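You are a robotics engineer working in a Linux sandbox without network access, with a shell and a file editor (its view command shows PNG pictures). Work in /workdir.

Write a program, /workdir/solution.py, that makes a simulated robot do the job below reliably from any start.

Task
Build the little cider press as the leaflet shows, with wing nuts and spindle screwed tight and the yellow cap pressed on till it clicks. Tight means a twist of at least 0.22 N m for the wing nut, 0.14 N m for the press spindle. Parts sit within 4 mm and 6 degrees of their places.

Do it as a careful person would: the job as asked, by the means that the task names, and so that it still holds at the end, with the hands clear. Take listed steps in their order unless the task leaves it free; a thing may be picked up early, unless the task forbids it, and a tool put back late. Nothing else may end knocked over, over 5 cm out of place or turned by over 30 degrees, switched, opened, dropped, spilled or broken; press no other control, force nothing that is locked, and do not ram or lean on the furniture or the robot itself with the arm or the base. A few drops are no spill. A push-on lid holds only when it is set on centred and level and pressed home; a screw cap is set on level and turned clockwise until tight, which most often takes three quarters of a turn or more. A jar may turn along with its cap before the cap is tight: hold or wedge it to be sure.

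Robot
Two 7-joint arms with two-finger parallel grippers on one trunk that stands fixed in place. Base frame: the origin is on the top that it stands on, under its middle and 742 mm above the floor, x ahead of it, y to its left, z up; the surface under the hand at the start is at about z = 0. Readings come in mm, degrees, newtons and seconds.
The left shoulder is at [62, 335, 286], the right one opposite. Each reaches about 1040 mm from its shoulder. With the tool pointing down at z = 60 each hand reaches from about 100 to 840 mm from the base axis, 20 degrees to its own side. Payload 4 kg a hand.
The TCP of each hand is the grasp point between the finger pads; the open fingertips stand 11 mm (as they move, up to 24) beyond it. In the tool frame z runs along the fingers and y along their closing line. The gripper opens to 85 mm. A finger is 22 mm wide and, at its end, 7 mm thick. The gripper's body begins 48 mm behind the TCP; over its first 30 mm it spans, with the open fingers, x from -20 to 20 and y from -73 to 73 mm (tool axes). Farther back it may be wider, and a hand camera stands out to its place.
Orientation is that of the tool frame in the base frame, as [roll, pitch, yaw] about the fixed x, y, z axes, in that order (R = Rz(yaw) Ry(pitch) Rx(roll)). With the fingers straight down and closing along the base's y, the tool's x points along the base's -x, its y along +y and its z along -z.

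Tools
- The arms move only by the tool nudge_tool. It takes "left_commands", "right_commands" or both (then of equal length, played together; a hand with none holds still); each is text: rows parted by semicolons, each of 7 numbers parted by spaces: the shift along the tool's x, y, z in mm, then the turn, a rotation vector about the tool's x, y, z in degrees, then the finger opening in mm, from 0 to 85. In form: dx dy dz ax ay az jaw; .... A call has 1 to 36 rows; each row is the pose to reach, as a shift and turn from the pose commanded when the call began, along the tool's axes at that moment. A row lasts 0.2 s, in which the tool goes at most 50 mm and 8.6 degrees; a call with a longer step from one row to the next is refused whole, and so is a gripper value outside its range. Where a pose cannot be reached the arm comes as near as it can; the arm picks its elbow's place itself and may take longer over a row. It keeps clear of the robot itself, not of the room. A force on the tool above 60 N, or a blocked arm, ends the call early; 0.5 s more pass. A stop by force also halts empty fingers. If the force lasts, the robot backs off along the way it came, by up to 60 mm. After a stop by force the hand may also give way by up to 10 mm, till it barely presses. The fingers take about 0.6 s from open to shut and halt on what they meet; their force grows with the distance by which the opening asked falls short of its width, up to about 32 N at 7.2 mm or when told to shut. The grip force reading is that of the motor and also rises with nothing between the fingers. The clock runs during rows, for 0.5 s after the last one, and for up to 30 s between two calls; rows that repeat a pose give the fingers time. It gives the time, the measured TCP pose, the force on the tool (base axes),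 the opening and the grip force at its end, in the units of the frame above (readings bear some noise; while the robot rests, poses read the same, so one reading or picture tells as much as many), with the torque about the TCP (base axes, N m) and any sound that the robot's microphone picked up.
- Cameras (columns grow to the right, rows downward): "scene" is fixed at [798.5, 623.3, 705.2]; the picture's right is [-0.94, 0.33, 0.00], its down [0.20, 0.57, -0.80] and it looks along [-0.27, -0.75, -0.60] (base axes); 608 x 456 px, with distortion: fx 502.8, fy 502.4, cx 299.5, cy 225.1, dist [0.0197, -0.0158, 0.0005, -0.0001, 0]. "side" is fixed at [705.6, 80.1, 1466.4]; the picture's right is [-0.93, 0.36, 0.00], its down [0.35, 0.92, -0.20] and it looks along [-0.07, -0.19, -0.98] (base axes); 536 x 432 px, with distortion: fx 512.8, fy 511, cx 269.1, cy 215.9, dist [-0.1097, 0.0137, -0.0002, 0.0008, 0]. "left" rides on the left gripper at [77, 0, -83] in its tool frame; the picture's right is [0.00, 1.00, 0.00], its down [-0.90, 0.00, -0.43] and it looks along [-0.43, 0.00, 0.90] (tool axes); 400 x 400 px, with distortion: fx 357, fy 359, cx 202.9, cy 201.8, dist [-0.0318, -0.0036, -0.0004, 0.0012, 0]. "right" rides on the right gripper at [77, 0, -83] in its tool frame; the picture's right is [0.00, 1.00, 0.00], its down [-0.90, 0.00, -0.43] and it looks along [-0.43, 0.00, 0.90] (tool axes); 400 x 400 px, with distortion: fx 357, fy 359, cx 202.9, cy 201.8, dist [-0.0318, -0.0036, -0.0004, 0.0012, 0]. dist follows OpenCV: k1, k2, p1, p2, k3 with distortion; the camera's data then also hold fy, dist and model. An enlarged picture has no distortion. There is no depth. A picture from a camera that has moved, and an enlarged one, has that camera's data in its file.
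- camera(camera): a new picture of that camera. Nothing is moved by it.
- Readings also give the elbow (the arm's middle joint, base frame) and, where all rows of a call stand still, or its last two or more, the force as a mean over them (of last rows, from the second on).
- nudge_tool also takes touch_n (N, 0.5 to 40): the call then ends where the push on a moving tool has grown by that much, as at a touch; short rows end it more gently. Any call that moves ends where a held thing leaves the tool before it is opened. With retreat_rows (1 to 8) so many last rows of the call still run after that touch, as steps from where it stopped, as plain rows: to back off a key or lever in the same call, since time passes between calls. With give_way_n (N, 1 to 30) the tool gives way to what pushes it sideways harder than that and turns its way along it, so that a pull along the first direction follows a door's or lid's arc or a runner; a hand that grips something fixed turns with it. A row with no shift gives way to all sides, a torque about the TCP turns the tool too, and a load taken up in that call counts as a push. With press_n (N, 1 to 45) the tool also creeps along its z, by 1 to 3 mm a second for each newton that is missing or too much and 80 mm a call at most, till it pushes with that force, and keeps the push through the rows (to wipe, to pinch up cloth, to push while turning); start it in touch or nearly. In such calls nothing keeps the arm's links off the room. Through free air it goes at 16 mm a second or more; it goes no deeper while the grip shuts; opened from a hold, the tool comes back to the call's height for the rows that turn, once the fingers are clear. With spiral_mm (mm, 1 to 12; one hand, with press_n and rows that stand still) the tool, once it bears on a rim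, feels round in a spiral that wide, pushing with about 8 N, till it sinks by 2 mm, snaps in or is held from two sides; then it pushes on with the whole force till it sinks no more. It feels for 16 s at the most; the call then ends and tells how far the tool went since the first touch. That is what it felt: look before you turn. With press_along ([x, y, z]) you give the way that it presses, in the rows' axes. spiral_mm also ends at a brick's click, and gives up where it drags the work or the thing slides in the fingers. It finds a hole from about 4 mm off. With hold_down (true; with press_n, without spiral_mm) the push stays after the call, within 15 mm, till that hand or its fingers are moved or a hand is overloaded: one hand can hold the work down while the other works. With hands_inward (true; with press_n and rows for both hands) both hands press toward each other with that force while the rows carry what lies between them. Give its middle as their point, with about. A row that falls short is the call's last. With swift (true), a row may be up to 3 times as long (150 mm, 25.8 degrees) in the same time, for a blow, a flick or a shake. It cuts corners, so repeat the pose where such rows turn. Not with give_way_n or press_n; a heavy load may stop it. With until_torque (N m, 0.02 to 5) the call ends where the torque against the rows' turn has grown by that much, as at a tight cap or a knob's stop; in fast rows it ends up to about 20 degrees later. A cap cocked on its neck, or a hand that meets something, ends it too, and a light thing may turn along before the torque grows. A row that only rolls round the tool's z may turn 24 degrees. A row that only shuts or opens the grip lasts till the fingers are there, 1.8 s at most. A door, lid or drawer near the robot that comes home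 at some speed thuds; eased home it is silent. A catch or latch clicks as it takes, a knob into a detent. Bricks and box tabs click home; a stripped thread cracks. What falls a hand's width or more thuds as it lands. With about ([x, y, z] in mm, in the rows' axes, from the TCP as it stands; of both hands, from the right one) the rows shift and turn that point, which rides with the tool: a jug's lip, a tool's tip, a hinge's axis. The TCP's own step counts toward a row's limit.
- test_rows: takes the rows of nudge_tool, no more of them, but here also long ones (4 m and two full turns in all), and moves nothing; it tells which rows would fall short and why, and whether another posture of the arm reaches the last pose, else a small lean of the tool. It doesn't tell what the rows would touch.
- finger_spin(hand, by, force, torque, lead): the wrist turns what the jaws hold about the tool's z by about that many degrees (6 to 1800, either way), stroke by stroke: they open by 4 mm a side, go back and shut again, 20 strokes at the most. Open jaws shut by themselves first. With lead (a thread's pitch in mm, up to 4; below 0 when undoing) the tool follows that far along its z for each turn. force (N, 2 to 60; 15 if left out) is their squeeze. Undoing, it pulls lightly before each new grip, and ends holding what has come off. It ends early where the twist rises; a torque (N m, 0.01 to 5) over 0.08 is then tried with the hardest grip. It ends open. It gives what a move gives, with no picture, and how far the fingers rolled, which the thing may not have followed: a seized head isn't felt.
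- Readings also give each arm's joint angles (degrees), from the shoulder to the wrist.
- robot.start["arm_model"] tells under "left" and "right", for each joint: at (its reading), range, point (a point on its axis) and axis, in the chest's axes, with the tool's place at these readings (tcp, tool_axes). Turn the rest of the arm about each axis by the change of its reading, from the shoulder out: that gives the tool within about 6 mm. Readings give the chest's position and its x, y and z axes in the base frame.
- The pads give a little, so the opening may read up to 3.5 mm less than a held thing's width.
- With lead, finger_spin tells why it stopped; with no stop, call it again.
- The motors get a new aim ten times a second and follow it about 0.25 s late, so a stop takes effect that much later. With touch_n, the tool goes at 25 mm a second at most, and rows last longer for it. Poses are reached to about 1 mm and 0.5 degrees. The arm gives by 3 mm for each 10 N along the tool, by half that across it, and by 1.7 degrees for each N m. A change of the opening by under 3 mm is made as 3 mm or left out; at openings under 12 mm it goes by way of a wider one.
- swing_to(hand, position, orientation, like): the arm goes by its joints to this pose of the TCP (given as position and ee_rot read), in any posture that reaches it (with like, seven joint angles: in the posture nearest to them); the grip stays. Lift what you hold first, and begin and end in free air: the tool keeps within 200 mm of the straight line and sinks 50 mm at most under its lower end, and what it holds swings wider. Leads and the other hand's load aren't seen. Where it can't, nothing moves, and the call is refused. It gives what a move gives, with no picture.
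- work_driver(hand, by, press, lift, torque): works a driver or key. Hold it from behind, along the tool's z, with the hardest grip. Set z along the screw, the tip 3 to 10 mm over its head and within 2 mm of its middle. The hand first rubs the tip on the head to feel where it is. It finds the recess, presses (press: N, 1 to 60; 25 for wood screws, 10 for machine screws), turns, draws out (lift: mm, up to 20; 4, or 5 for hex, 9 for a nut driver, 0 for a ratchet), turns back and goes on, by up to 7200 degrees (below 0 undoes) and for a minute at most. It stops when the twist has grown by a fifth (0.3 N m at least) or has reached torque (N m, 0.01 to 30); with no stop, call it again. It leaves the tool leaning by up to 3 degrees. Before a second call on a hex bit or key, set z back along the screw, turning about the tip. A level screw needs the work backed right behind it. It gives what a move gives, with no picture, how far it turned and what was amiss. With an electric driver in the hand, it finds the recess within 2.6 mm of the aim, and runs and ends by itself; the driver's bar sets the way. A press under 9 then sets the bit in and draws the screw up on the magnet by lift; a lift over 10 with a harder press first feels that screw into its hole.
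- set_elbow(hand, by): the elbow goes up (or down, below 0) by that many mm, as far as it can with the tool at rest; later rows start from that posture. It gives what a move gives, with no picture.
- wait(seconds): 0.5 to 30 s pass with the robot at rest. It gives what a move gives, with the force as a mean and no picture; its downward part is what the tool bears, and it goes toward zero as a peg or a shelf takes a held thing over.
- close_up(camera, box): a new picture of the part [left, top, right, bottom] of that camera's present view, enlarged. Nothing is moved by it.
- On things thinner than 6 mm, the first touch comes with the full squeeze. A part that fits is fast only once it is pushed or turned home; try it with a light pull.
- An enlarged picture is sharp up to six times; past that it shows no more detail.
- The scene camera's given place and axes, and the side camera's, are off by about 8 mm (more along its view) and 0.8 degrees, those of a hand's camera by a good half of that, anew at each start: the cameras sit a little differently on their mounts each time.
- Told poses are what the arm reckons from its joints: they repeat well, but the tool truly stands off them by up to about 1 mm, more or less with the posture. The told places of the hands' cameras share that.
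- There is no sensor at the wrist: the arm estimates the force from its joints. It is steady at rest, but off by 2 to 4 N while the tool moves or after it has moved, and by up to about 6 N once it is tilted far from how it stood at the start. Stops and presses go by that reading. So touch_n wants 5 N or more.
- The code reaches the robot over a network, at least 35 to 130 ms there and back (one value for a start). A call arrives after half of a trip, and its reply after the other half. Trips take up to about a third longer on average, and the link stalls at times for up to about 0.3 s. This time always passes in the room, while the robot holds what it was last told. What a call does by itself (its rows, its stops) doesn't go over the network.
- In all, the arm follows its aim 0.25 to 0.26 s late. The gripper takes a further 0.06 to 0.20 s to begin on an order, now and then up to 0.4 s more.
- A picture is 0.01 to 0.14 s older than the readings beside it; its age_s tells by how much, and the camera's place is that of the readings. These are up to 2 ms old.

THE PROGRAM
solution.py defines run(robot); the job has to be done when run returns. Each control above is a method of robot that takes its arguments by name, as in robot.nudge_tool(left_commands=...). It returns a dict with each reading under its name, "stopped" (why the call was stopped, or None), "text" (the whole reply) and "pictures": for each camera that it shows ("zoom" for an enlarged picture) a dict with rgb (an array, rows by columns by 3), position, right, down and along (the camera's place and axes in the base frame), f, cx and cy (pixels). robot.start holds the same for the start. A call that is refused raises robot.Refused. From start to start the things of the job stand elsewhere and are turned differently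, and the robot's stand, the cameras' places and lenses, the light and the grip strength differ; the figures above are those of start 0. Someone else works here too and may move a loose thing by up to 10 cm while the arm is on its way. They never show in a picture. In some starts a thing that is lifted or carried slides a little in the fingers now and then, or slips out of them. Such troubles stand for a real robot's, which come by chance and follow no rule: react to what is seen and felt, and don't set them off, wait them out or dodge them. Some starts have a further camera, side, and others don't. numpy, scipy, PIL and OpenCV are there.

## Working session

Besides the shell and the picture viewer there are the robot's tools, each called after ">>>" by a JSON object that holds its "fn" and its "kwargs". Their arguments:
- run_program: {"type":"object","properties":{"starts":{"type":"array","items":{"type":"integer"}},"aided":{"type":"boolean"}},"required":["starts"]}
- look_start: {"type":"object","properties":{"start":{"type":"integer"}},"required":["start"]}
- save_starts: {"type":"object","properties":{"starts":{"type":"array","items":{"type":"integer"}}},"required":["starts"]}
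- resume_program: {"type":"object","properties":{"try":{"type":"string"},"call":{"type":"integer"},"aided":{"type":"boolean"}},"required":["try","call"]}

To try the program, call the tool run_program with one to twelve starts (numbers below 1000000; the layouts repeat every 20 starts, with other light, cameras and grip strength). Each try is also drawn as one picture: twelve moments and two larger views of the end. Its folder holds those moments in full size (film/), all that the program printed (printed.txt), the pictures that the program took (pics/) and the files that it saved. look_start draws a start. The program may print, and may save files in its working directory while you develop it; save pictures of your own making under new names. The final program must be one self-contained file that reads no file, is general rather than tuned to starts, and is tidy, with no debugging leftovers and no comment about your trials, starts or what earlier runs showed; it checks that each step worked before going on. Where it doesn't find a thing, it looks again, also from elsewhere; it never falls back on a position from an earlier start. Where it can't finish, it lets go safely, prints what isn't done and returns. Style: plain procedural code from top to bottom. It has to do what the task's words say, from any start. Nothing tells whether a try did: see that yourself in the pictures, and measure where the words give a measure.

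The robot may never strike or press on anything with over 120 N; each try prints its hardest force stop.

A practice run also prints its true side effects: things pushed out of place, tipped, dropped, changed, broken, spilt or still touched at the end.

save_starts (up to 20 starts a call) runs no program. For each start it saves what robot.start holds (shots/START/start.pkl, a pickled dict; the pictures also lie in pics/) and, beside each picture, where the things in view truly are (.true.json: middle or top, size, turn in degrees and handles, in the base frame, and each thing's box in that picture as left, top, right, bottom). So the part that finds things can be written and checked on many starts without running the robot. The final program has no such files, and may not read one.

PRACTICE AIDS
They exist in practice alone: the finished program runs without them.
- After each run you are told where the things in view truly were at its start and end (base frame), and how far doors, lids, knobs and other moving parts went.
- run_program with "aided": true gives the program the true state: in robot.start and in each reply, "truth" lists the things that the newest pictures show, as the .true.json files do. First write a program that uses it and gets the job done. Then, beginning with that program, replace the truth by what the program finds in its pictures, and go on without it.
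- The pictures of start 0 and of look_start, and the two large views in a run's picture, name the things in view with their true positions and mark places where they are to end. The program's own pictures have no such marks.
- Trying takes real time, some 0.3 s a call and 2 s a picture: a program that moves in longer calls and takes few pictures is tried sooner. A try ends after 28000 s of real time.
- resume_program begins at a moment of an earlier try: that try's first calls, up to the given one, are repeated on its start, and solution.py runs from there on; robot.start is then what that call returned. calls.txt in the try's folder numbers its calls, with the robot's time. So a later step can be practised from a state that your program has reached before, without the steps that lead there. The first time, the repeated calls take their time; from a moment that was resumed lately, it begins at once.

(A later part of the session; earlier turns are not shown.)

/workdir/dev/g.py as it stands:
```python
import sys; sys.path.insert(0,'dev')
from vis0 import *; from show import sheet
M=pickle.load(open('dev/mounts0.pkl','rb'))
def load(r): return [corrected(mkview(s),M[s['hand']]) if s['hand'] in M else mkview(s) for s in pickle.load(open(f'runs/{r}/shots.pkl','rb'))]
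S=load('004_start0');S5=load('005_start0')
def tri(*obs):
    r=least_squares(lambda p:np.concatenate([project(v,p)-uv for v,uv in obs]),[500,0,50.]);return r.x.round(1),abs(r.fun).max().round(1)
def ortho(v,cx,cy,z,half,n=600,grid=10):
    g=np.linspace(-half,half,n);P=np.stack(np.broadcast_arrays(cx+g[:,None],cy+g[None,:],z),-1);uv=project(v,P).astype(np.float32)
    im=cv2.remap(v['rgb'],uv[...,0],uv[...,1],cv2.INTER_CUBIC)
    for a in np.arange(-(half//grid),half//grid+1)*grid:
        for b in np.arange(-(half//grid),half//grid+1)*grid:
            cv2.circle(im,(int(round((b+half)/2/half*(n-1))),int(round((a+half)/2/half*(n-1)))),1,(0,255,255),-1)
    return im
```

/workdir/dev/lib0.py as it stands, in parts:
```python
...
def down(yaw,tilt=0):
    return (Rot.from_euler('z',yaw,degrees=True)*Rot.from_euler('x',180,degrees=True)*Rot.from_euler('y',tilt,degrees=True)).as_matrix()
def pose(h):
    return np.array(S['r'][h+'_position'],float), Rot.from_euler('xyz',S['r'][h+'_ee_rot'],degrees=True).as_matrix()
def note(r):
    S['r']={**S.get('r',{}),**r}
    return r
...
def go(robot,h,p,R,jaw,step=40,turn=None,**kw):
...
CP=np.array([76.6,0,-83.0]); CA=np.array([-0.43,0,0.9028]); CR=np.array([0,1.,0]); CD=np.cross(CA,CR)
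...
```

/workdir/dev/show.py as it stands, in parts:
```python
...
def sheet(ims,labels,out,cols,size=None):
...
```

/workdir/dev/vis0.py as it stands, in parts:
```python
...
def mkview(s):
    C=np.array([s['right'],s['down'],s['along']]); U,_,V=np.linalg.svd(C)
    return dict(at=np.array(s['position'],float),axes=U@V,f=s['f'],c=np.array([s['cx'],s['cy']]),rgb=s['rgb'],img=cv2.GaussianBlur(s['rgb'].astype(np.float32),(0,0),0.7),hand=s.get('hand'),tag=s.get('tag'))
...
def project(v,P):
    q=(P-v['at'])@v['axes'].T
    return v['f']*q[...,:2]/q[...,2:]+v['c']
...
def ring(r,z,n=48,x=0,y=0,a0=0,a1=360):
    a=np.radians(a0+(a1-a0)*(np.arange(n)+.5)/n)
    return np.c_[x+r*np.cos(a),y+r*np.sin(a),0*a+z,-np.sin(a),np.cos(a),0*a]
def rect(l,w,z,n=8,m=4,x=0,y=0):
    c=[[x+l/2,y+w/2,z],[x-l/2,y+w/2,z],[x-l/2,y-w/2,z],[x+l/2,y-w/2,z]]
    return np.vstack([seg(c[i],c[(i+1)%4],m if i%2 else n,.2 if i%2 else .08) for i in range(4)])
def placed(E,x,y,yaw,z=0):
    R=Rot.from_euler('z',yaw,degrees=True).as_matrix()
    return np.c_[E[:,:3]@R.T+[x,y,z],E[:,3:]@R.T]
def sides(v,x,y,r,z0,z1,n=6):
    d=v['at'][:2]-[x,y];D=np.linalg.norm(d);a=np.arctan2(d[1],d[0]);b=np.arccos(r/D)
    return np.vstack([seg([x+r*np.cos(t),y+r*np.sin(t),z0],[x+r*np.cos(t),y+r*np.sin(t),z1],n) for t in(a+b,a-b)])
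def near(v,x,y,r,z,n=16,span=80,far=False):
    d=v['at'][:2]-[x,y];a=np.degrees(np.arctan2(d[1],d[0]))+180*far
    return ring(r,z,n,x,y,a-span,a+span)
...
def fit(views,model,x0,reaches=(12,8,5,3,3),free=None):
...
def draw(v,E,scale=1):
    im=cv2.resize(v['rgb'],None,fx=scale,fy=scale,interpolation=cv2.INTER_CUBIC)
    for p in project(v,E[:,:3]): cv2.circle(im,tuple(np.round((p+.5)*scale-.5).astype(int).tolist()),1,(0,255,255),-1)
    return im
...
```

View /workdir/dev/m.png

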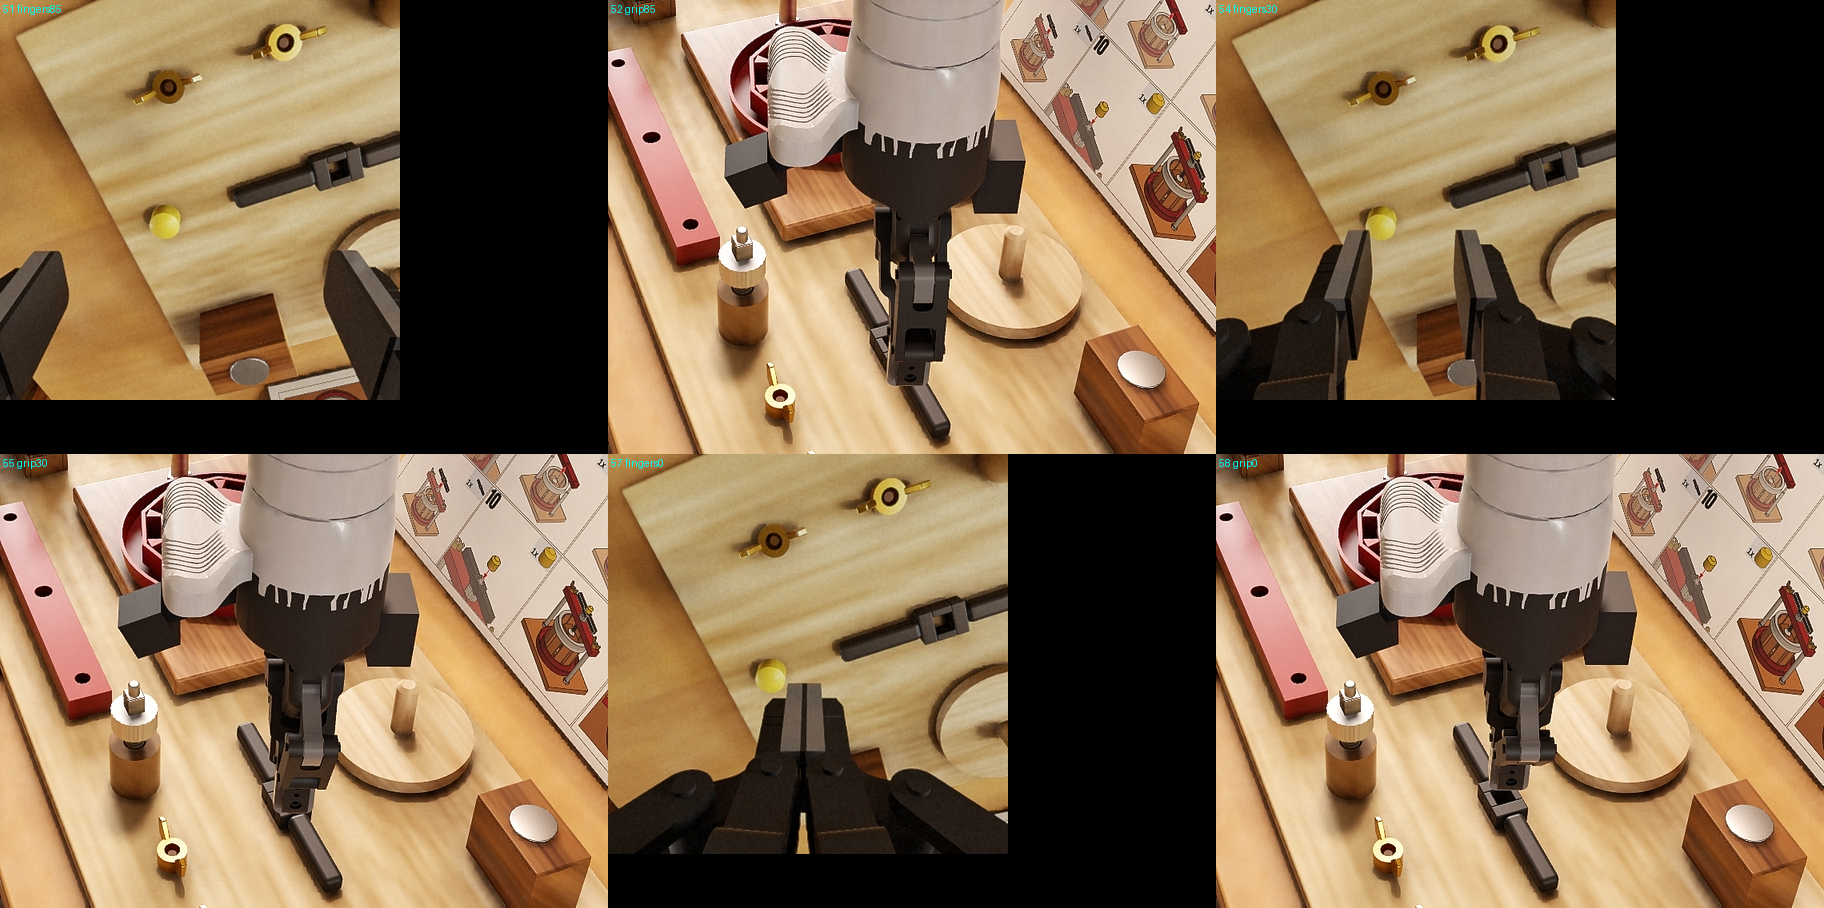

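```bash
cd /workdir; sed -i 's/mounts0/mounts1/; s/^S=load.*/S=load("004_start0");S5=load("005_start0");S6=load("006_start0")/' dev/g.py; cat > dev/f7.py <<'E'
from g import *
ALL=S+S5+S6
def sel(*t): return [v for v in ALL if any(v['tag'].startswith(k) for k in t)]
out=[]
def show(V,m,X,idx): out.extend(draw(*m(X,V[i])) for i in idx)
# posts
def mp(X,v):
    sg=-1 if v['tag'].startswith('postb') else 1
    x,y=X['x'],X['y']+sg*X['d']+(-1.1 if v['hand']=='right' else 0)
    return v,np.vstack([ring(X['rt'],X['zt'],20,x,y),sides(v,x,y,X['rs'],X['zs']+8,X['zt']-4),sides(v,x,y,X['rp'],X['zs']-40,X['zs']-3),near(v,x,y,X['rp']-.5,X['zs'],12,70)])
V=[v for v in S6 if v['tag'].startswith('post')]+[S5[10],S5[11],S5[30],S5[31]]
X=fit(V,mp,dict(x=455,y=-145,d=108,rt=3.8,zt=204,rs=5,zs=167,rp=8),(14,10,6,4,3));show(V,mp,X,(0,1,9,16))
def mh(X,v): return v,np.vstack([ring(X['ro'],X['z'],48,X['x'],X['y']),near(v,X['x'],X['y'],X['ri'],X['z'],24,90),near(v,X['x'],X['y'],X['rb'],12,16,50),near(v,X['x'],X['y'],X['ri'],X['zl'],12,40,True)])
V=sel('hoop');X=fit(V,mh,dict(x=430,y=-436.2,z=35,ro=75,ri=59,rb=75.5,zl=31),(8,5,3,3));show(V,mh,X,(2,5))
def ms(X,v):
    x,y=X['x'],X['y']
    return v,np.vstack([ring(X['rh'],X['zh'],30,x,y),ring(X['rt'],X['zt'],16,x,y),near(v,x,y,X['rh'],X['zb'],12,60),placed(rect(X['s'],X['s'],X['zq'],3,3),x,y,0),sides(v,x,y,X['rp'],X['zq']+3,X['zt']-2,3),near(v,x,y,X['ro'],X['zo'],12,70),near(v,x,y,X['ro'],12,12,70)])
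V=[v for v in S+S6 if v['tag'].startswith('spindle')]+[S5[51]]
X=fit(V,ms,dict(x=605.3,y=55,rh=15,zh=84,rt=2.8,zt=108,zb=68,s=11,zq=98,rp=4,ro=17,zo=49),(10,6,4,3));show(V,ms,X,(4,5,6,7))
def mn(X,v): return v,np.vstack([ring(X['ro'],X['z'],30,X['x'],X['y']),ring(X['ri'],X['z'],30,X['x'],X['y'])]+[placed(rect(X['l'],X['t'],X['zw'],2,1,s*X['w']),X['x'],X['y'],90) for s in(1,-1)])
V=[v for v in S+S6 if v['tag'].startswith('nut')]+[S5[50]]
X=fit(V,mn,dict(x=605.3,y=130,z=24,ro=10,ri=5.5,l=6,t=3.5,zw=35,w=19),(10,6,4,3));show(V,mn,X,(4,5))
def mc(X,v): return v,np.vstack([ring(X['r'],X['z'],30,X['x'],X['y']),near(v,X['x'],X['y'],X['rb'],12,12,70)])
V=[v for v in S+S6 if v['tag'].startswith('cap')][:5]+[S5[52]]
X=fit(V,mc,dict(x=515.3,y=245,z=27,r=10,rb=10),(12,8,5,4,3));show(V,mc,X,(4,5))
def mpl(X,v): return v,np.vstack([ring(52,X['z'],40,X['x'],X['y']),ring(X['rt'],X['zt'],16,X['x'],X['y']),sides(v,X['x'],X['y'],X['rs'],30,62)])
V=sel('plate')[:3]+[S5[54]];X=fit(V,mpl,dict(x=410.3,y=85,z=24,rt=4.5,zt=70,rs=8),(6,4,3));show(V,mpl,X,(0,))
def mha(X,v): return v,placed(np.vstack([rect(X['h'],X['h'],26,4,4),rect(X['l'],24,26,4,4)]),X['x'],X['y'],90)
V=[v for v in S6 if v['tag'].startswith('handle')]+[S5[53]];X=fit(V,mha,dict(x=515.3,y=115,h=13,l=32),(10,6,4,3));show(V,mha,X,(0,))
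sheet(out,range(20),'dev/m.png',4)
E
python3 dev/f7.py
```

```text
median px 0.73 656 {'x': 455.24, 'y': -144.93, 'd': 107.9, 'rt': 3.94, 'zt': 203.81, 'rs': 5.01, 'zs': 169.74, 'rp': 7.95}
median px 0.6 700 {'x': 430.11, 'y': -436.0, 'z': 34.73, 'ro': 71.54, 'ri': 57.77, 'rb': 74.4, 'zl': 31.89}
median px 0.72 779 {'x': 605.67, 'y': 54.94, 'rh': 15.87, 'zh': 83.43, 'rt': 2.82, 'zt': 107.16, 'zb': 67.24, 's': 11.48, 'zq': 97.8, 'rp': 3.98, 'ro': 18.17, 'zo': 51.75}
median px 0.87 547 {'x': 605.55, 'y': 130.04, 'z': 22.88, 'ro': 10.03, 'ri': 5.31, 'l': 6.04, 't': 3.17, 'zw': 33.45, 'w': 18.96}
median px 0.48 249 {'x': 515.17, 'y': 244.93, 'z': 24.96, 'r': 11.0, 'rb': 11.4}
median px 0.42 261 {'x': 410.55, 'y': 84.34, 'z': 25.0, 'rt': 4.98, 'zt': 69.51, 'rs': 7.97}
median px 0.68 123 {'x': 515.49, 'y': 114.88, 'h': 13.58, 'l': 31.94}
```

View /workdir/dev/m.png

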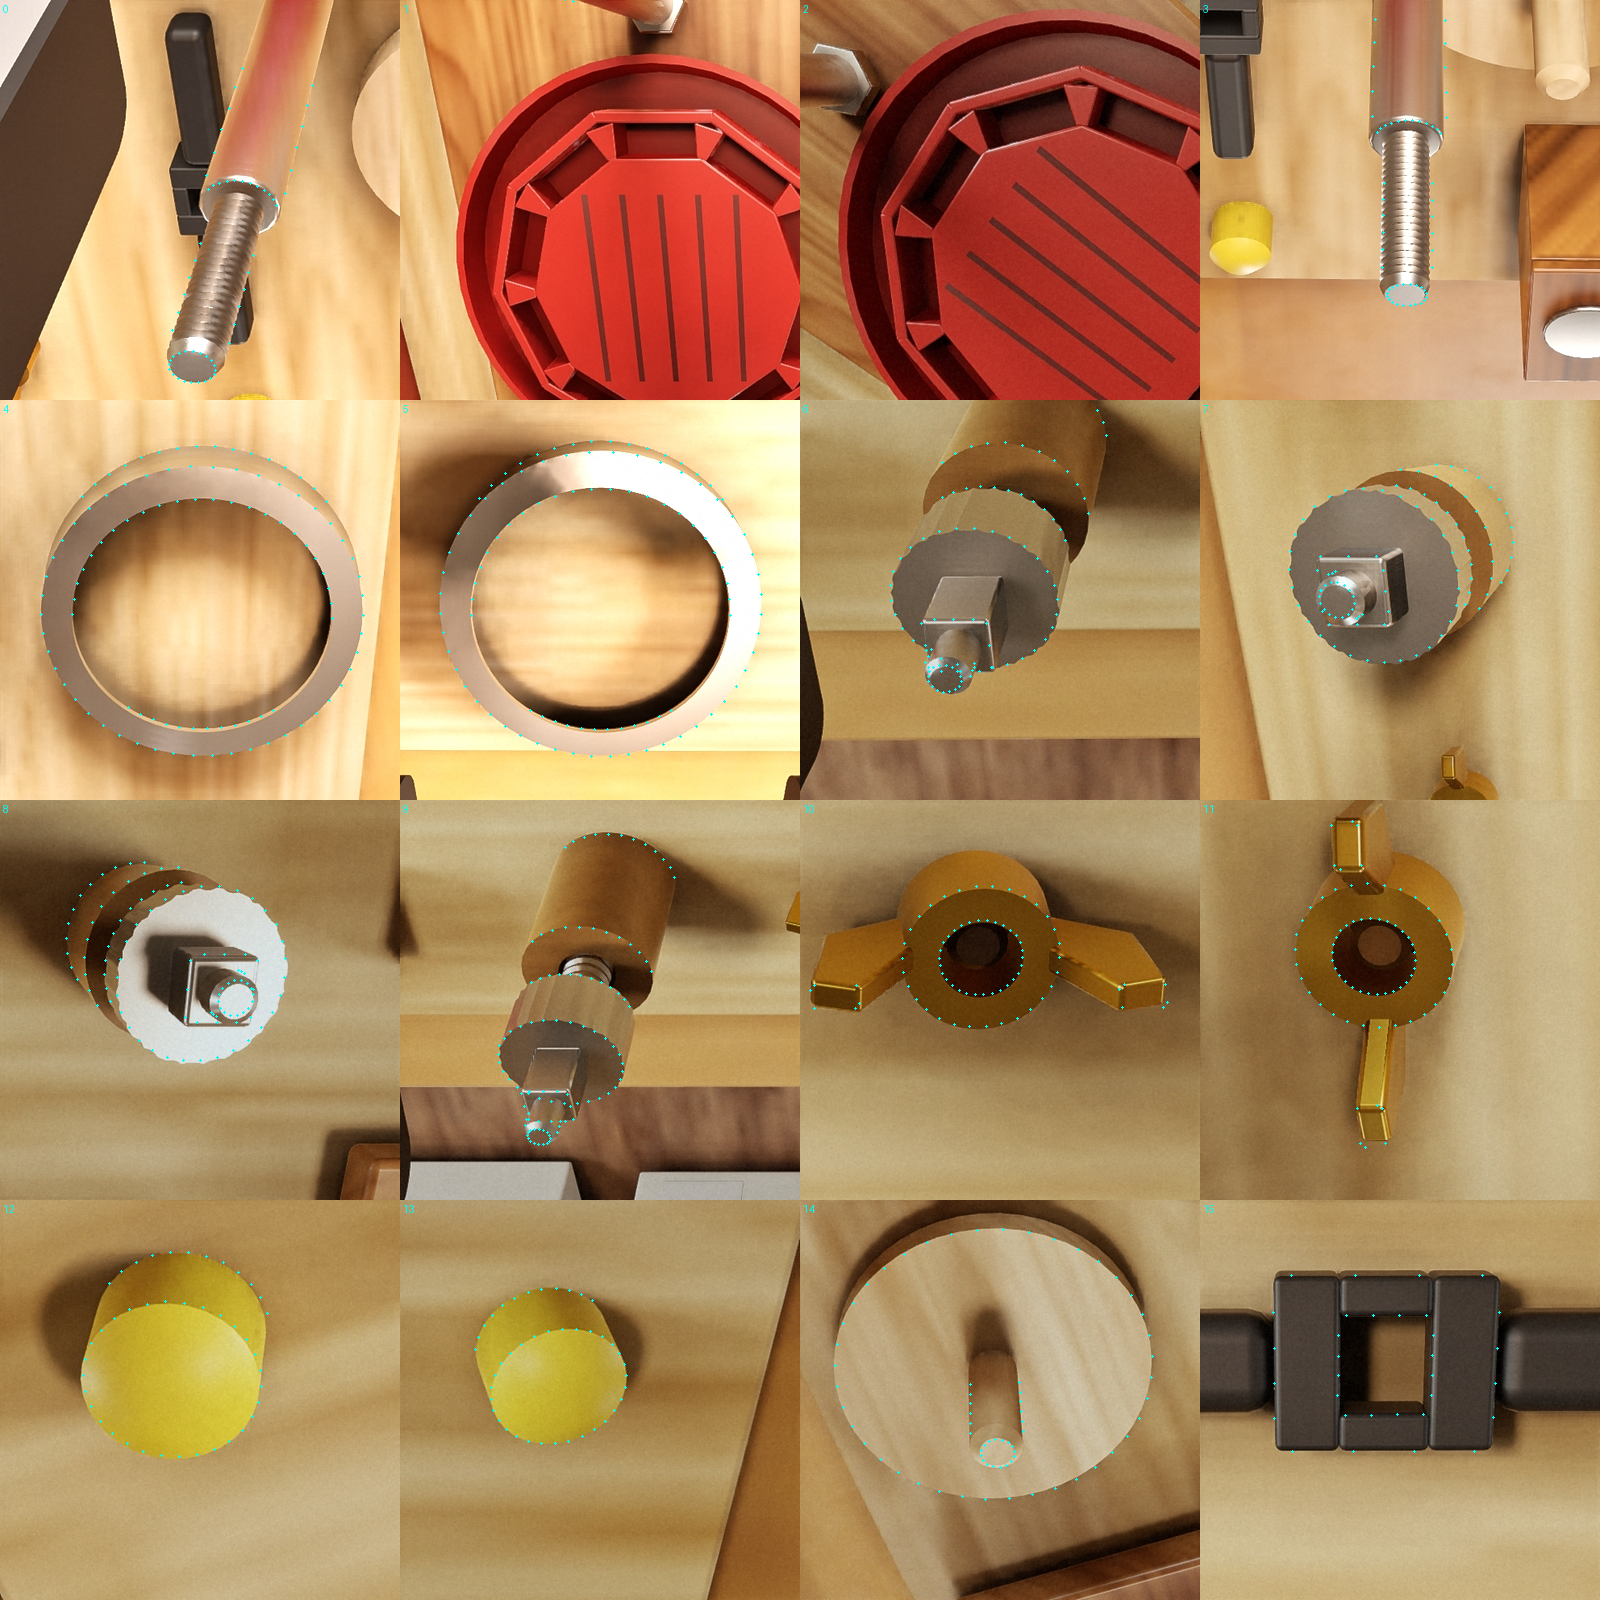

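```bash
cd /workdir
cat > dev/f8.py <<'E'
from g import *
st=[v for v in S6 if v['tag'].startswith('stave')]
bm=[v for v in S5 if v['tag'] in('all180_24','all360_22')]
sheet([ortho(S[2],455,-146.2+55,58,30,500,5),ortho(S[9],455,-146.2+55,58,30,500,5),ortho(S5[31],455,-145-55,58,30,500,5)]+[ortho(v,559,-393,117,25,500,5) for v in st],'abcdefg','dev/m.png',3)
def mb(X,v): return v,placed(np.vstack([rect(X['L'],X['W'],32,16,4),ring(X['r'],32,16,X['d']),ring(X['r'],32,16,-X['d']),ring(X['c'],32,16)]),X['x'],X['y'],90)
V=[v for v in S+S5 if v['tag'].startswith('all') and v['hand']=='right']
fit(V,mb,dict(x=615,y=-146,L=256,W=34,r=6,d=108,c=7),(3,2,2))
E
python3 dev/f8.py
```

```text
median px 0.62 930 {'x': 614.91, 'y': -146.51, 'L': 255.27, 'W': 33.61, 'r': 5.35, 'd': 108.02, 'c': 6.76}
```

View /workdir/dev/m.png

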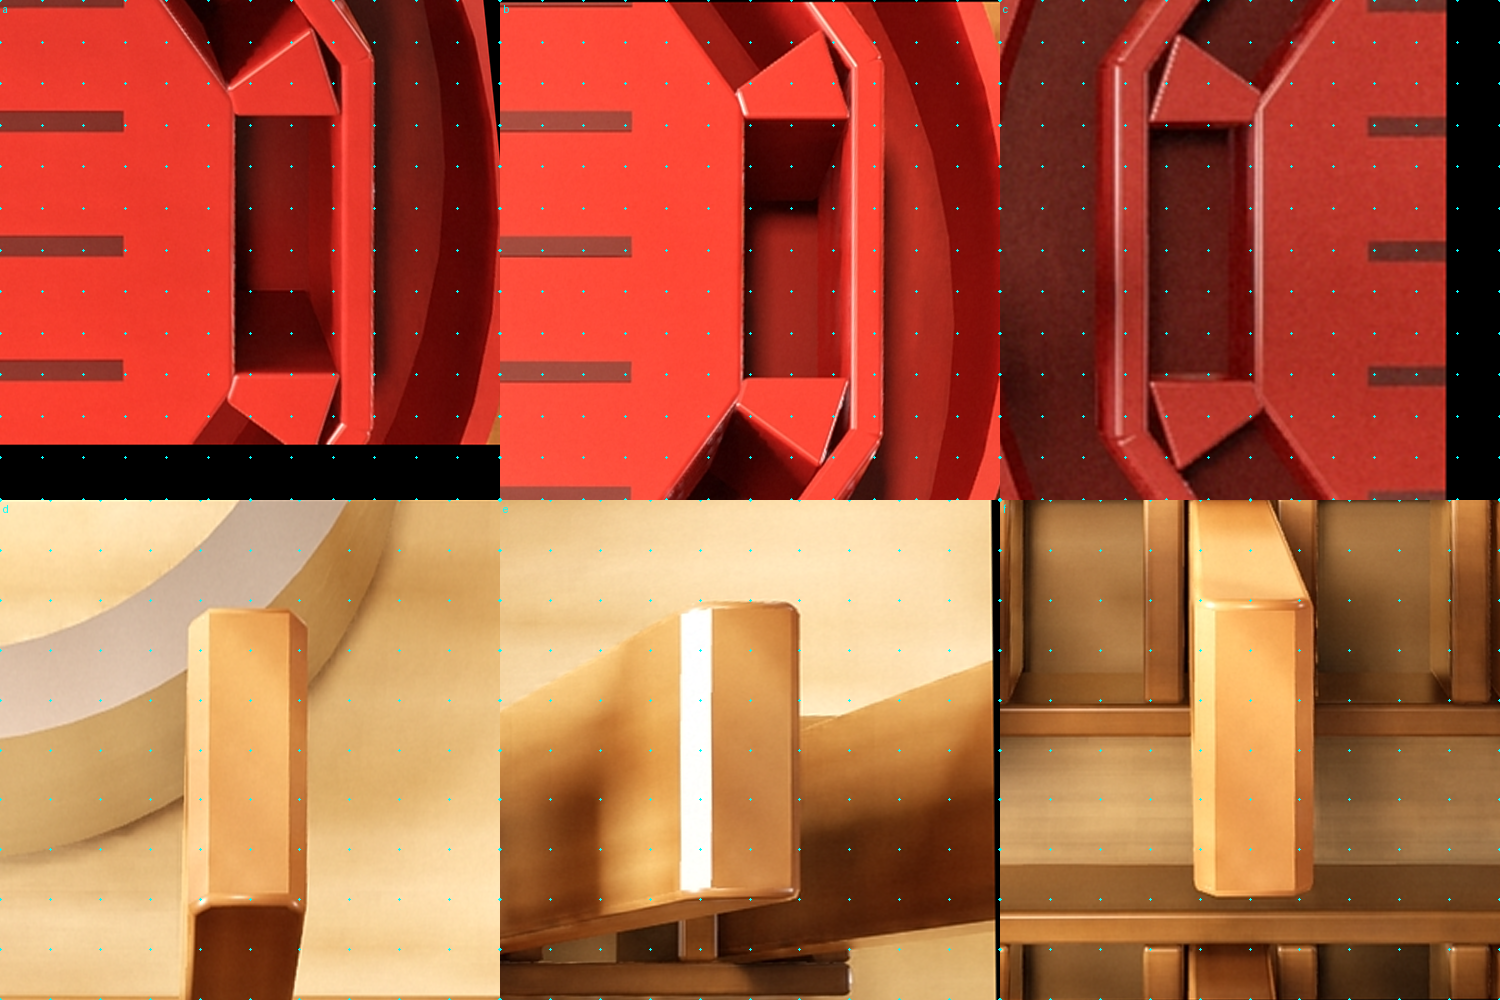

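```bash
cd /workdir
python3 - <<'E'
import pickle,numpy as np
from scipy.spatial.transform import Rotation as Rot
np.set_printoptions(suppress=True,precision=3,linewidth=170)
for s in range(20):
    st=pickle.load(open(f'shots/{s}/start.pkl','rb'));o=[]
    for h in('left','right'):
        R=Rot.from_euler('xyz',st[h+'_ee_rot'],degrees=True).as_matrix();p=st['pictures'][h]
        o+=[(R.T@(p['position']-st[h+'_position'])).round(1),R.T@p['along'],p['f'],p['rgb'].shape[:2],st[h+'_joint angles'][6]]
    print(s,*o,st['pictures']['scene']['rgb'].shape[:2],st['pictures']['scene']['f'])
E
cat > dev/e5.py <<'E'
def run(robot):
    note(robot.start)
    go(robot,'left',[543,300,340],down(180),85)
    h='right'
    go(robot,h,[490,-300,260],down(270),85)
    p0=None;C=np.zeros(3);np.set_printoptions(suppress=True,precision=2)
    for d in ([0,0,0],[.3,0,0],[.3,0,0],[.3,0,0],[-.3,0,0],[-.3,0,0],[-.3,0,0],[0,.5,0],[0,.5,0],[0,-.5,0],[0,-.5,0],[0,0,30],[0,0,-30],[2,0,0],[-2,0,0],[40,0,0],[-40,0,0],[0,40,0],[0,-40,0],[0,0,20],[0,0,5],[0,0,5],[0,0,-30]):
        r=note(robot.nudge_tool(right_commands='%f %f %f 0 0 0 85'%tuple(d)));p,R=pose(h)
        if p0 is None: p0,R0=p,R
        C+=d
        r2=note(robot.wait(seconds=.5));p2,R2=pose(h)
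        s=''
        if abs(np.array(d)).max()>10:
            pic=robot.camera(camera=h)['pictures'][h];s=pic['position']-p2-R2@CP
        print(d,'e',R0.T@(p-p0)-C,Rot.from_matrix(R0.T@R).as_rotvec(degrees=True),'wait',R0.T@(p2-p),r[h+'_contact_force'],r2[h+'_contact_force'],s)
    print(robot.nudge_tool(right_commands='0 0 0 0 0 0 30')['right_width'],robot.nudge_tool(right_commands='0 0 0 0 0 0 30;0 0 0 0 0 0 30')['text'])
E
cat dev/lib0.py dev/e5.py > solution.py
```

```text
0 [ 76.1   0.3 -83.3] [-0.429 -0.002  0.903] 357.0 (400, 400) 140.5 [ 76.3  -0.9 -83.4] [-0.429 -0.002  0.903] 357.0 (400, 400) -150.9 (456, 608) 502.8
1 [ 76.    0.4 -83.4] [-0.431  0.001  0.902] 357.0 (400, 400) 141.4 [ 76.2  -1.6 -83.8] [-0.431  0.     0.903] 357.0 (400, 400) 156.2 (456, 608) 463.0
2 [ 75.9  -0.9 -83.2] [-0.43   0.     0.903] 357.0 (400, 400) 142.4 [ 77.7  -1.1 -83.6] [-0.43  -0.     0.903] 357.0 (400, 400) 133.0 (456, 608) 471.4
3 [ 78.1   0.4 -83.2] [-0.432 -0.     0.902] 357.0 (400, 400) 138.6 [ 76.2   1.2 -83.5] [-0.432  0.     0.902] 357.0 (400, 400) 152.8 (456, 608) 613.2
4 [ 76.4   0.4 -83.1] [-0.429 -0.001  0.903] 357.0 (400, 400) 165.0 [ 76.1  -0.7 -83.6] [-0.431 -0.001  0.902] 357.0 (400, 400) 146.8 (456, 608) 501.7
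5 [ 77.7   0.8 -83. ] [-0.43   0.     0.903] 357.0 (400, 400) 139.8 [ 75.8   0.6 -83.6] [-0.43   0.     0.903] 357.0 (400, 400) 144.8 (456, 608) 613.2
6 [ 76.   -0.9 -83.6] [-0.43   0.     0.903] 357.0 (400, 400) 146.1 [ 78.   -0.9 -83.5] [-0.43   0.     0.903] 357.0 (400, 400) 142.7 (456, 608) 498.1
7 [ 77.4  -1.  -83.4] [-0.43  -0.002  0.903] 357.0 (400, 400) 142.6 [ 78.    1.1 -83.5] [-0.43  -0.002  0.903] 357.0 (400, 400) -118.7 (456, 608) 494.2
8 [ 77.1   0.1 -81.3] [-0.43  -0.     0.903] 357.0 (400, 400) 141.4 [ 76.4   1.3 -83.8] [-0.431 -0.     0.902] 357.0 (400, 400) 142.1 (456, 608) 490.0
9 [ 77.4   0.7 -83.2] [-0.431  0.002  0.902] 357.0 (400, 400) 141.5 [ 76.    0.3 -83.3] [-0.432  0.001  0.902] 357.0 (400, 400) -155.8 (456, 608) 436.3
10 [ 78.2   0.8 -83.3] [-0.43   0.     0.903] 357.0 (400, 400) 141.5 [ 76.    1.1 -83.6] [-0.429  0.001  0.903] 357.0 (400, 400) -143.9 (456, 608) 613.2
11 [ 77.4   0.6 -82.5] [-0.431 -0.002  0.902] 357.0 (400, 400) 147.1 [ 76.6  -0.9 -83.5] [-0.431 -0.001  0.902] 357.0 (400, 400) 146.8 (456, 608) 613.2
12 [ 75.5   0.6 -83.1] [-0.431  0.     0.902] 357.0 (400, 400) 138.3 [ 76.9  -1.4 -83.5] [-0.431  0.001  0.902] 357.0 (400, 400) -117.0 (456, 608) 517.3
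13 [ 77.4  -1.3 -83.3] [-0.429  0.001  0.903] 357.0 (400, 400) 142.0 [ 78.1   0.9 -83.5] [-0.429  0.     0.903] 357.0 (400, 400) 141.7 (456, 608) 613.2
14 [ 77.8  -1.  -83.3] [-0.431 -0.001  0.902] 357.0 (400, 400) 137.7 [ 78.2   1.1 -83.5] [-0.431  0.     0.902] 357.0 (400, 400) 133.1 (456, 608) 522.7
15 [ 76.   -1.1 -83.5] [-0.43  -0.001  0.902] 357.0 (400, 400) 140.1 [ 78.   -1.  -83.5] [-0.431 -0.001  0.902] 357.0 (400, 400) -145.0 (456, 608) 480.4
16 [ 75.3   0.3 -83.2] [-0.429  0.     0.903] 357.0 (400, 400) 139.9 [ 76.9  -1.5 -83.7] [-0.43   0.001  0.903] 357.0 (400, 400) 142.0 (456, 608) 613.2
17 [ 76.9  -1.  -83.2] [-0.431  0.001  0.903] 357.0 (400, 400) 146.5 [ 77.8  -0.1 -83.8] [-0.431  0.     0.902] 357.0 (400, 400) 150.5 (456, 608) 602.8
18 [ 75.7  -0.5 -83. ] [-0.431  0.     0.902] 357.0 (400, 400) 141.9 [ 77.4  -1.3 -83.2] [-0.431 -0.     0.903] 357.0 (400, 400) 142.7 (456, 608) 473.4
19 [ 78.1  -0.1 -83.3] [-0.43  -0.001  0.903] 357.0 (400, 400) 141.6 [ 76.6   1.3 -83.6] [-0.43  -0.002  0.903] 357.0 (400, 400) -142.2 (456, 608) 613.2
```

>>> {"fn": "run_program", "kwargs": {"starts": [0]}}

```text
start 0: the program ran to its end; ended at 51 s after 58 calls; force stops 0; side effects: none; picture: runs/007_start0/film.png
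truly, at the start (base frame, mm): oak stave middle [627.0, -530.0, 65.0], turned 90.0 degrees; oak stave middle [627.0, -484.0, 65.0], turned 90.0 degrees; oak stave middle [627.0, -438.0, 65.0], turned 90.0 degrees; oak stave middle [627.0, -392.0, 65.0], turned 90.0 degrees; oak stave middle [627.0, -346.0, 65.0], turned 90.0 degrees; oak stave middle [559.0, -530.0, 65.0], turned 90.0 degrees; oak stave middle [559.0, -484.0, 65.0], turned 90.0 degrees; oak stave middle [559.0, -438.0, 65.0], turned 90.0 degrees; oak stave middle [559.0, -392.0, 65.0], turned 90.0 degrees; oak stave middle [559.0, -346.0, 65.0], turned 90.0 degrees; steel hoop middle [430.0, -435.0, 24.0], turned 90.0 degrees; pressing plate middle [410.0, 85.0, 41.0], turned 90.0 degrees; pressing block middle [395.0, 220.0, 40.0], turned 90.0 degrees; cross beam middle [615.0, -145.0, 22.0], turned 90.0 degrees; press handle middle [515.0, 115.0, 19.0], turned 90.0 degrees; wing nut middle [605.0, 130.0, 24.0], turned 90.0 degrees
truly, at the end (base frame, mm): oak stave middle [627.0, -530.0, 65.0], turned 90.0 degrees; oak stave middle [627.0, -484.0, 65.0], turned 90.0 degrees; oak stave middle [627.0, -438.0, 65.0], turned 90.0 degrees; oak stave middle [627.0, -392.0, 65.0], turned 90.0 degrees; oak stave middle [627.0, -346.0, 65.0], turned 90.0 degrees; oak stave middle [559.0, -530.0, 65.0], turned 90.0 degrees; oak stave middle [559.0, -484.0, 65.0], turned 90.0 degrees; oak stave middle [559.0, -438.0, 65.0], turned 90.0 degrees; oak stave middle [559.0, -392.0, 65.0], turned 90.0 degrees; oak stave middle [559.0, -346.0, 65.0], turned 90.0 degrees; steel hoop middle [430.0, -435.0, 24.0], turned 90.0 degrees; pressing plate middle [410.0, 85.0, 41.0], turned 90.0 degrees; pressing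 block middle [395.0, 220.0, 40.0], turned 90.0 degrees; cross beam middle [615.0, -145.0, 22.0], turned 90.0 degrees; press handle middle [515.0, 115.0, 19.0], turned 90.0 degrees; wing nut middle [605.0, 130.0, 24.0], turned 90.0 degrees
  0.2] [0. 0. 0.] wait [0. 0. 0.] [1.4, -0.9, -1.0] [1.4, -0.8, -1.0] 
[0, -0.5, 0] e [-0.5  0.4  0.2] [0. 0. 0.] wait [0. 0. 0.] [1.4, -0.9, -0.9] [1.4, -0.8, -0.9] 
[0, -0.5, 0] e [-0.1 -0.2  0.5] [0. 0. 0.] wait [0.  0.1 0.1] [1.3, -0.8, -1.2] [1.3, -0.8, -1.1] 
[0, 0, 30] e [0.1  0.15 0.6 ] [-0.1 -0.   0.1] wait [-0.1 -0.1 -0.2] [2.8, -1.3, -1.8] [2.8, -1.3, -1.8] [ 0.42 -1.4   0.5 ]
[0, 0, -30] e [0.2 0.1 0. ] [0.1 0.  0. ] wait [-0.1  0.4  0.2] [1.8, -1.0, -0.4] [1.2, -0.9, -0.5] [ 0.52 -1.2   0.4 ]
[2, 0, 0] e [-0.2  -0.11  0.3 ] [0. 0. 0.] wait [-0.1  0.   0.1] [1.4, -1.2, 0.3] [1.3, -1.1, 0.3] 
[-2, 0, 0] e [-0.2  0.   0.3] [0. 0. 0.] wait [ 0.2 -0.1  0.3] [2.3, -1.1, 0.2] [2.1, -1.2, 0.1] 
[40, 0, 0] e [0.6  0.06 0.7 ] [-0.1 -0.1 -0. ] wait [-0.4 -0.1 -0. ] [1.3, -1.9, -1.6] [1.4, -1.5, -1.7] [ 0.42 -1.2   0.4 ]
[-40, 0, 0] e [0.2 0.6 0.2] [-0.   0.1  0. ] wait [ 0.3 -0.1  0.2] [1.0, -1.4, -1.7] [1.0, -1.5, -1.5] [ 0.52 -1.4   0.1 ]
[0, 40, 0] e [0.74 0.8  0.67] [ 0.1 -0.   0.1] wait [-0.2 -0.4 -0. ] [2.9, -1.6, -0.4] [3.2, -1.5, -0.5] [ 0.32 -0.9   0.1 ]
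[0, -40, 0] e [-0.4  0.4  0.2] [-0.2  0.1  0. ] wait [ 0.1 -0.1  0.2] [1.9, -1.8, -0.7] [1.7, -1.5, -0.9] [ 0.22 -1.5   0.4 ]
[0, 0, 20] e [-0.   -0.14  0.4 ] [-0.1 -0.   0.1] wait [ 0.   0.1 -0.4] [0.6, -1.0, -0.8] [0.7, -0.9, -1.0] [ 0.52 -1.3   0.6 ]
[0, 0, 5] e [-0.1  -0.14  0.8 ] [-0.1 -0.   0. ] wait [-0.   0.  -0.4] [1.8, -0.2, -1.4] [1.8, -0.3, -1.5] 
[0, 0, 5] e [-0.2  -0.35  0.7 ] [-0.1 -0.   0. ] wait [-0.1  0.  -0.1] [2.1, -0.7, -1.3] [2.2, -0.8, -1.3] 
[0, 0, -30] e [0.4 0.5 0.2] [0. 0. 0.] wait [ 0.2 -0.2  0.5] [1.8, -1.7, -0.3] [1.5, -1.8, -0.3] [ 0.12 -1.4   0.3 ]
29.7 time_s: 51.3
left_position: [542.3, 300.1, 340.1]
left_ee_rot: [180.0, 0.0, -180.0]
left_contact_force: [-0.5, -2.0, 0.9]
left_mean force: [-0.56, -1.97, 0.94]
left_ft_torque: [0.19, -0.16, -0.08]
left_width: 85.1
left_grasp_force: 0.0
left_joint angles: [-7.2, 25.0, -17.6, 69.6, 7.3, 86.5, 170.7]
left_elbow: [234.0, 358.0, 668.1]
right_position: [490.1, -300.7, 259.7]
right_ee_rot: [179.9, 0.0, -90.2]
right_contact_force: [1.5, -1.9, -0.4]
right_mean force: [1.49, -1.85, -0.35]
right_ft_torque: [0.3, 0.37, -0.16]
right_width: 29.7
right_grasp_force: 0.1
right_joint angles: [32.8, 21.9, 41.1, 93.1, -15.0, 70.8, -78.9]
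right_elbow: [199.1, -248.9, 675.0]
right joints allow a turn about the tool's z of: [140.0, -330.0]
chest position: [0.1, -0.2, 285.9]
chest axes: [[1.0, 0.0, 0.0], [0.0, 1.0, 0.0], [0.0, 0.0, 1.0]]
```

```bash
cd /workdir; cat $(ls -d runs/*|tail -1)/printed.txt
```

```text
[0, 0, 0] e [0. 0. 0.] [0. 0. 0.] wait [-0.   0.  -0.1] [1.1, -0.6, -1.1] [1.1, -0.5, -1.1] 
[0.3, 0, 0] e [-0.3  0.  -0.1] [0. 0. 0.] wait [0. 0. 0.] [1.0, -0.6, -1.1] [1.0, -0.5, -1.2] 
[0.3, 0, 0] e [0.6 0.3 0.2] [0. 0. 0.] wait [-0.2  0.  -0.1] [0.9, -0.6, -1.3] [1.1, -0.5, -1.3] 
[0.3, 0, 0] e [0.1 0.3 0.2] [0. 0. 0.] wait [-0.   0.  -0.1] [0.9, -0.5, -1.2] [1.0, -0.6, -1.2] 
[-0.3, 0, 0] e [0.4 0.3 0.1] [0. 0. 0.] wait [ 0.  -0.   0.1] [1.0, -0.5, -1.3] [1.0, -0.4, -1.2] 
[-0.3, 0, 0] e [0.7 0.3 0.1] [0. 0. 0.] wait [0. 0. 0.] [0.9, -0.4, -1.3] [1.0, -0.5, -1.2] 
[-0.3, 0, 0] e [-0.2 -0.   0.4] [0. 0. 0.] wait [ 0.1 -0.  -0. ] [0.8, -0.5, -1.5] [0.8, -0.6, -1.6] 
[0, 0.5, 0] e [-0.1 -0.5  0.4] [0. 0. 0.] wait [0. 0. 0.] [0.8, -0.6, -1.6] [0.8, -0.6, -1.6] 
[0, 0.5, 0] e [-0.5 -0.1  0.2] [0. 0. 0.] wait [0. 0. 0.] [1.4, -0.9, -1.0] [1.4, -0.8, -1.0] 
[0, -0.5, 0] e [-0.5  0.4  0.2] [0. 0. 0.] wait [0. 0. 0.] [1.4, -0.9, -0.9] [1.4, -0.8, -0.9] 
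[0, -0.5, 0] e [-0.1 -0.2  0.5] [0. 0. 0.] wait [0.  0.1 0.1] [1.3, -0.8, -1.2] [1.3, -0.8, -1.1] 
[0, 0, 30] e [0.1  0.15 0.6 ] [-0.1 -0.   0.1] wait [-0.1 -0.1 -0.2] [2.8, -1.3, -1.8] [2.8, -1.3, -1.8] [ 0.42 -1.4   0.5 ]
[0, 0, -30] e [0.2 0.1 0. ] [0.1 0.  0. ] wait [-0.1  0.4  0.2] [1.8, -1.0, -0.4] [1.2, -0.9, -0.5] [ 0.52 -1.2   0.4 ]
[2, 0, 0] e [-0.2  -0.11  0.3 ] [0. 0. 0.] wait [-0.1  0.   0.1] [1.4, -1.2, 0.3] [1.3, -1.1, 0.3] 
[-2, 0, 0] e [-0.2  0.   0.3] [0. 0. 0.] wait [ 0.2 -0.1  0.3] [2.3, -1.1, 0.2] [2.1, -1.2, 0.1] 
[40, 0, 0] e [0.6  0.06 0.7 ] [-0.1 -0.1 -0. ] wait [-0.4 -0.1 -0. ] [1.3, -1.9, -1.6] [1.4, -1.5, -1.7] [ 0.42 -1.2   0.4 ]
[-40, 0, 0] e [0.2 0.6 0.2] [-0.   0.1  0. ] wait [ 0.3 -0.1  0.2] [1.0, -1.4, -1.7] [1.0, -1.5, -1.5] [ 0.52 -1.4   0.1 ]
[0, 40, 0] e [0.74 0.8  0.67] [ 0.1 -0.   0.1] wait [-0.2 -0.4 -0. ] [2.9, -1.6, -0.4] [3.2, -1.5, -0.5] [ 0.32 -0.9   0.1 ]
[0, -40, 0] e [-0.4  0.4  0.2] [-0.2  0.1  0. ] wait [ 0.1 -0.1  0.2] [1.9, -1.8, -0.7] [1.7, -1.5, -0.9] [ 0.22 -1.5   0.4 ]
[0, 0, 20] e [-0.   -0.14  0.4 ] [-0.1 -0.   0.1] wait [ 0.   0.1 -0.4] [0.6, -1.0, -0.8] [0.7, -0.9, -1.0] [ 0.52 -1.3   0.6 ]
[0, 0, 5] e [-0.1  -0.14  0.8 ] [-0.1 -0.   0. ] wait [-0.   0.  -0.4] [1.8, -0.2, -1.4] [1.8, -0.3, -1.5] 
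[0, 0, 5] e [-0.2  -0.35  0.7 ] [-0.1 -0.   0. ] wait [-0.1  0.  -0.1] [2.1, -0.7, -1.3] [2.2, -0.8, -1.3] 
[0, 0, -30] e [0.4 0.5 0.2] [0. 0. 0.] wait [ 0.2 -0.2  0.5] [1.8, -1.7, -0.3] [1.5, -1.8, -0.3] [ 0.12 -1.4   0.3 ]
29.7 time_s: 51.3
left_position: [542.3, 300.1, 340.1]
left_ee_rot: [180.0, 0.0, -180.0]
left_contact_force: [-0.5, -2.0, 0.9]
left_mean force: [-0.56, -1.97, 0.94]
left_ft_torque: [0.19, -0.16, -0.08]
left_width: 85.1
left_grasp_force: 0.0
left_joint angles: [-7.2, 25.0, -17.6, 69.6, 7.3, 86.5, 170.7]
left_elbow: [234.0, 358.0, 668.1]
right_position: [490.1, -300.7, 259.7]
right_ee_rot: [179.9, 0.0, -90.2]
right_contact_force: [1.5, -1.9, -0.4]
right_mean force: [1.49, -1.85, -0.35]
right_ft_torque: [0.3, 0.37, -0.16]
right_width: 29.7
right_grasp_force: 0.1
right_joint angles: [32.8, 21.9, 41.1, 93.1, -15.0, 70.8, -78.9]
right_elbow: [199.1, -248.9, 675.0]
right joints allow a turn about the tool's z of: [140.0, -330.0]
chest position: [0.1, -0.2, 285.9]
chest axes: [[1.0, 0.0, 0.0], [0.0, 1.0, 0.0], [0.0, 0.0, 1.0]]
```

```bash
cd /workdir; cat > dev/f9.py <<'E'
from vis0 import *; from show import sheet
def und(p):
    K=np.array([[p['f'],0,p['cx']],[0,p['fy'],p['cy']],[0,0,1]]);return mkview(dict(p,rgb=cv2.undistort(p['rgb'],K,np.array(p['dist'],float))))
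def top(v,z):
    xs=np.arange(-100,900,2.5);ys=np.arange(-700,700,2.5)
    P=np.stack(np.broadcast_arrays(xs[:,None],ys[None,:],z),-1);uv=project(v,P).astype(np.float32)
    im=cv2.remap(v['rgb'],uv[...,0],uv[...,1],cv2.INTER_LINEAR)
    for x in range(0,900,100):
        for y in range(-600,700,100): cv2.circle(im,(int((y+700)/2.5),int((x+100)/2.5)),2 if x and y else 4,(0,255,255),-1)
    return im
out=[];lab=[]
for s in (0,2,3,10,17,12):
    st=pickle.load(open(f'shots/{s}/start.pkl','rb'));out.append(top(und(st['pictures']['side']),5));lab.append(s)
sheet(out,lab,'dev/m.png',3)
st=pickle.load(open(f'shots/0/start.pkl','rb'));a,b=und(st['pictures']['scene']),und(st['pictures']['side'])
for n,p,q in(('topleft',(461,111),(447,135)),('botleft',(389,221),(378,172)),('botright',(502,357),(429,311))):
    r=least_squares(lambda x:np.r_[project(a,x)-p,project(b,x)-q],[300,0,100.]);print(n,r.x,r.fun)
E
python3 dev/f9.py
```

```text
topleft [ 142.26 -188.26  259.87] [ 3.88 -0.35 -4.62 -0.64]
botleft [ 259.02 -217.43  -18.55] [ 4.53 -0.43 -5.66 -0.16]
botright [278.23 215.6   -5.79] [ 0.85 -0.08 -1.38 -0.22]
```

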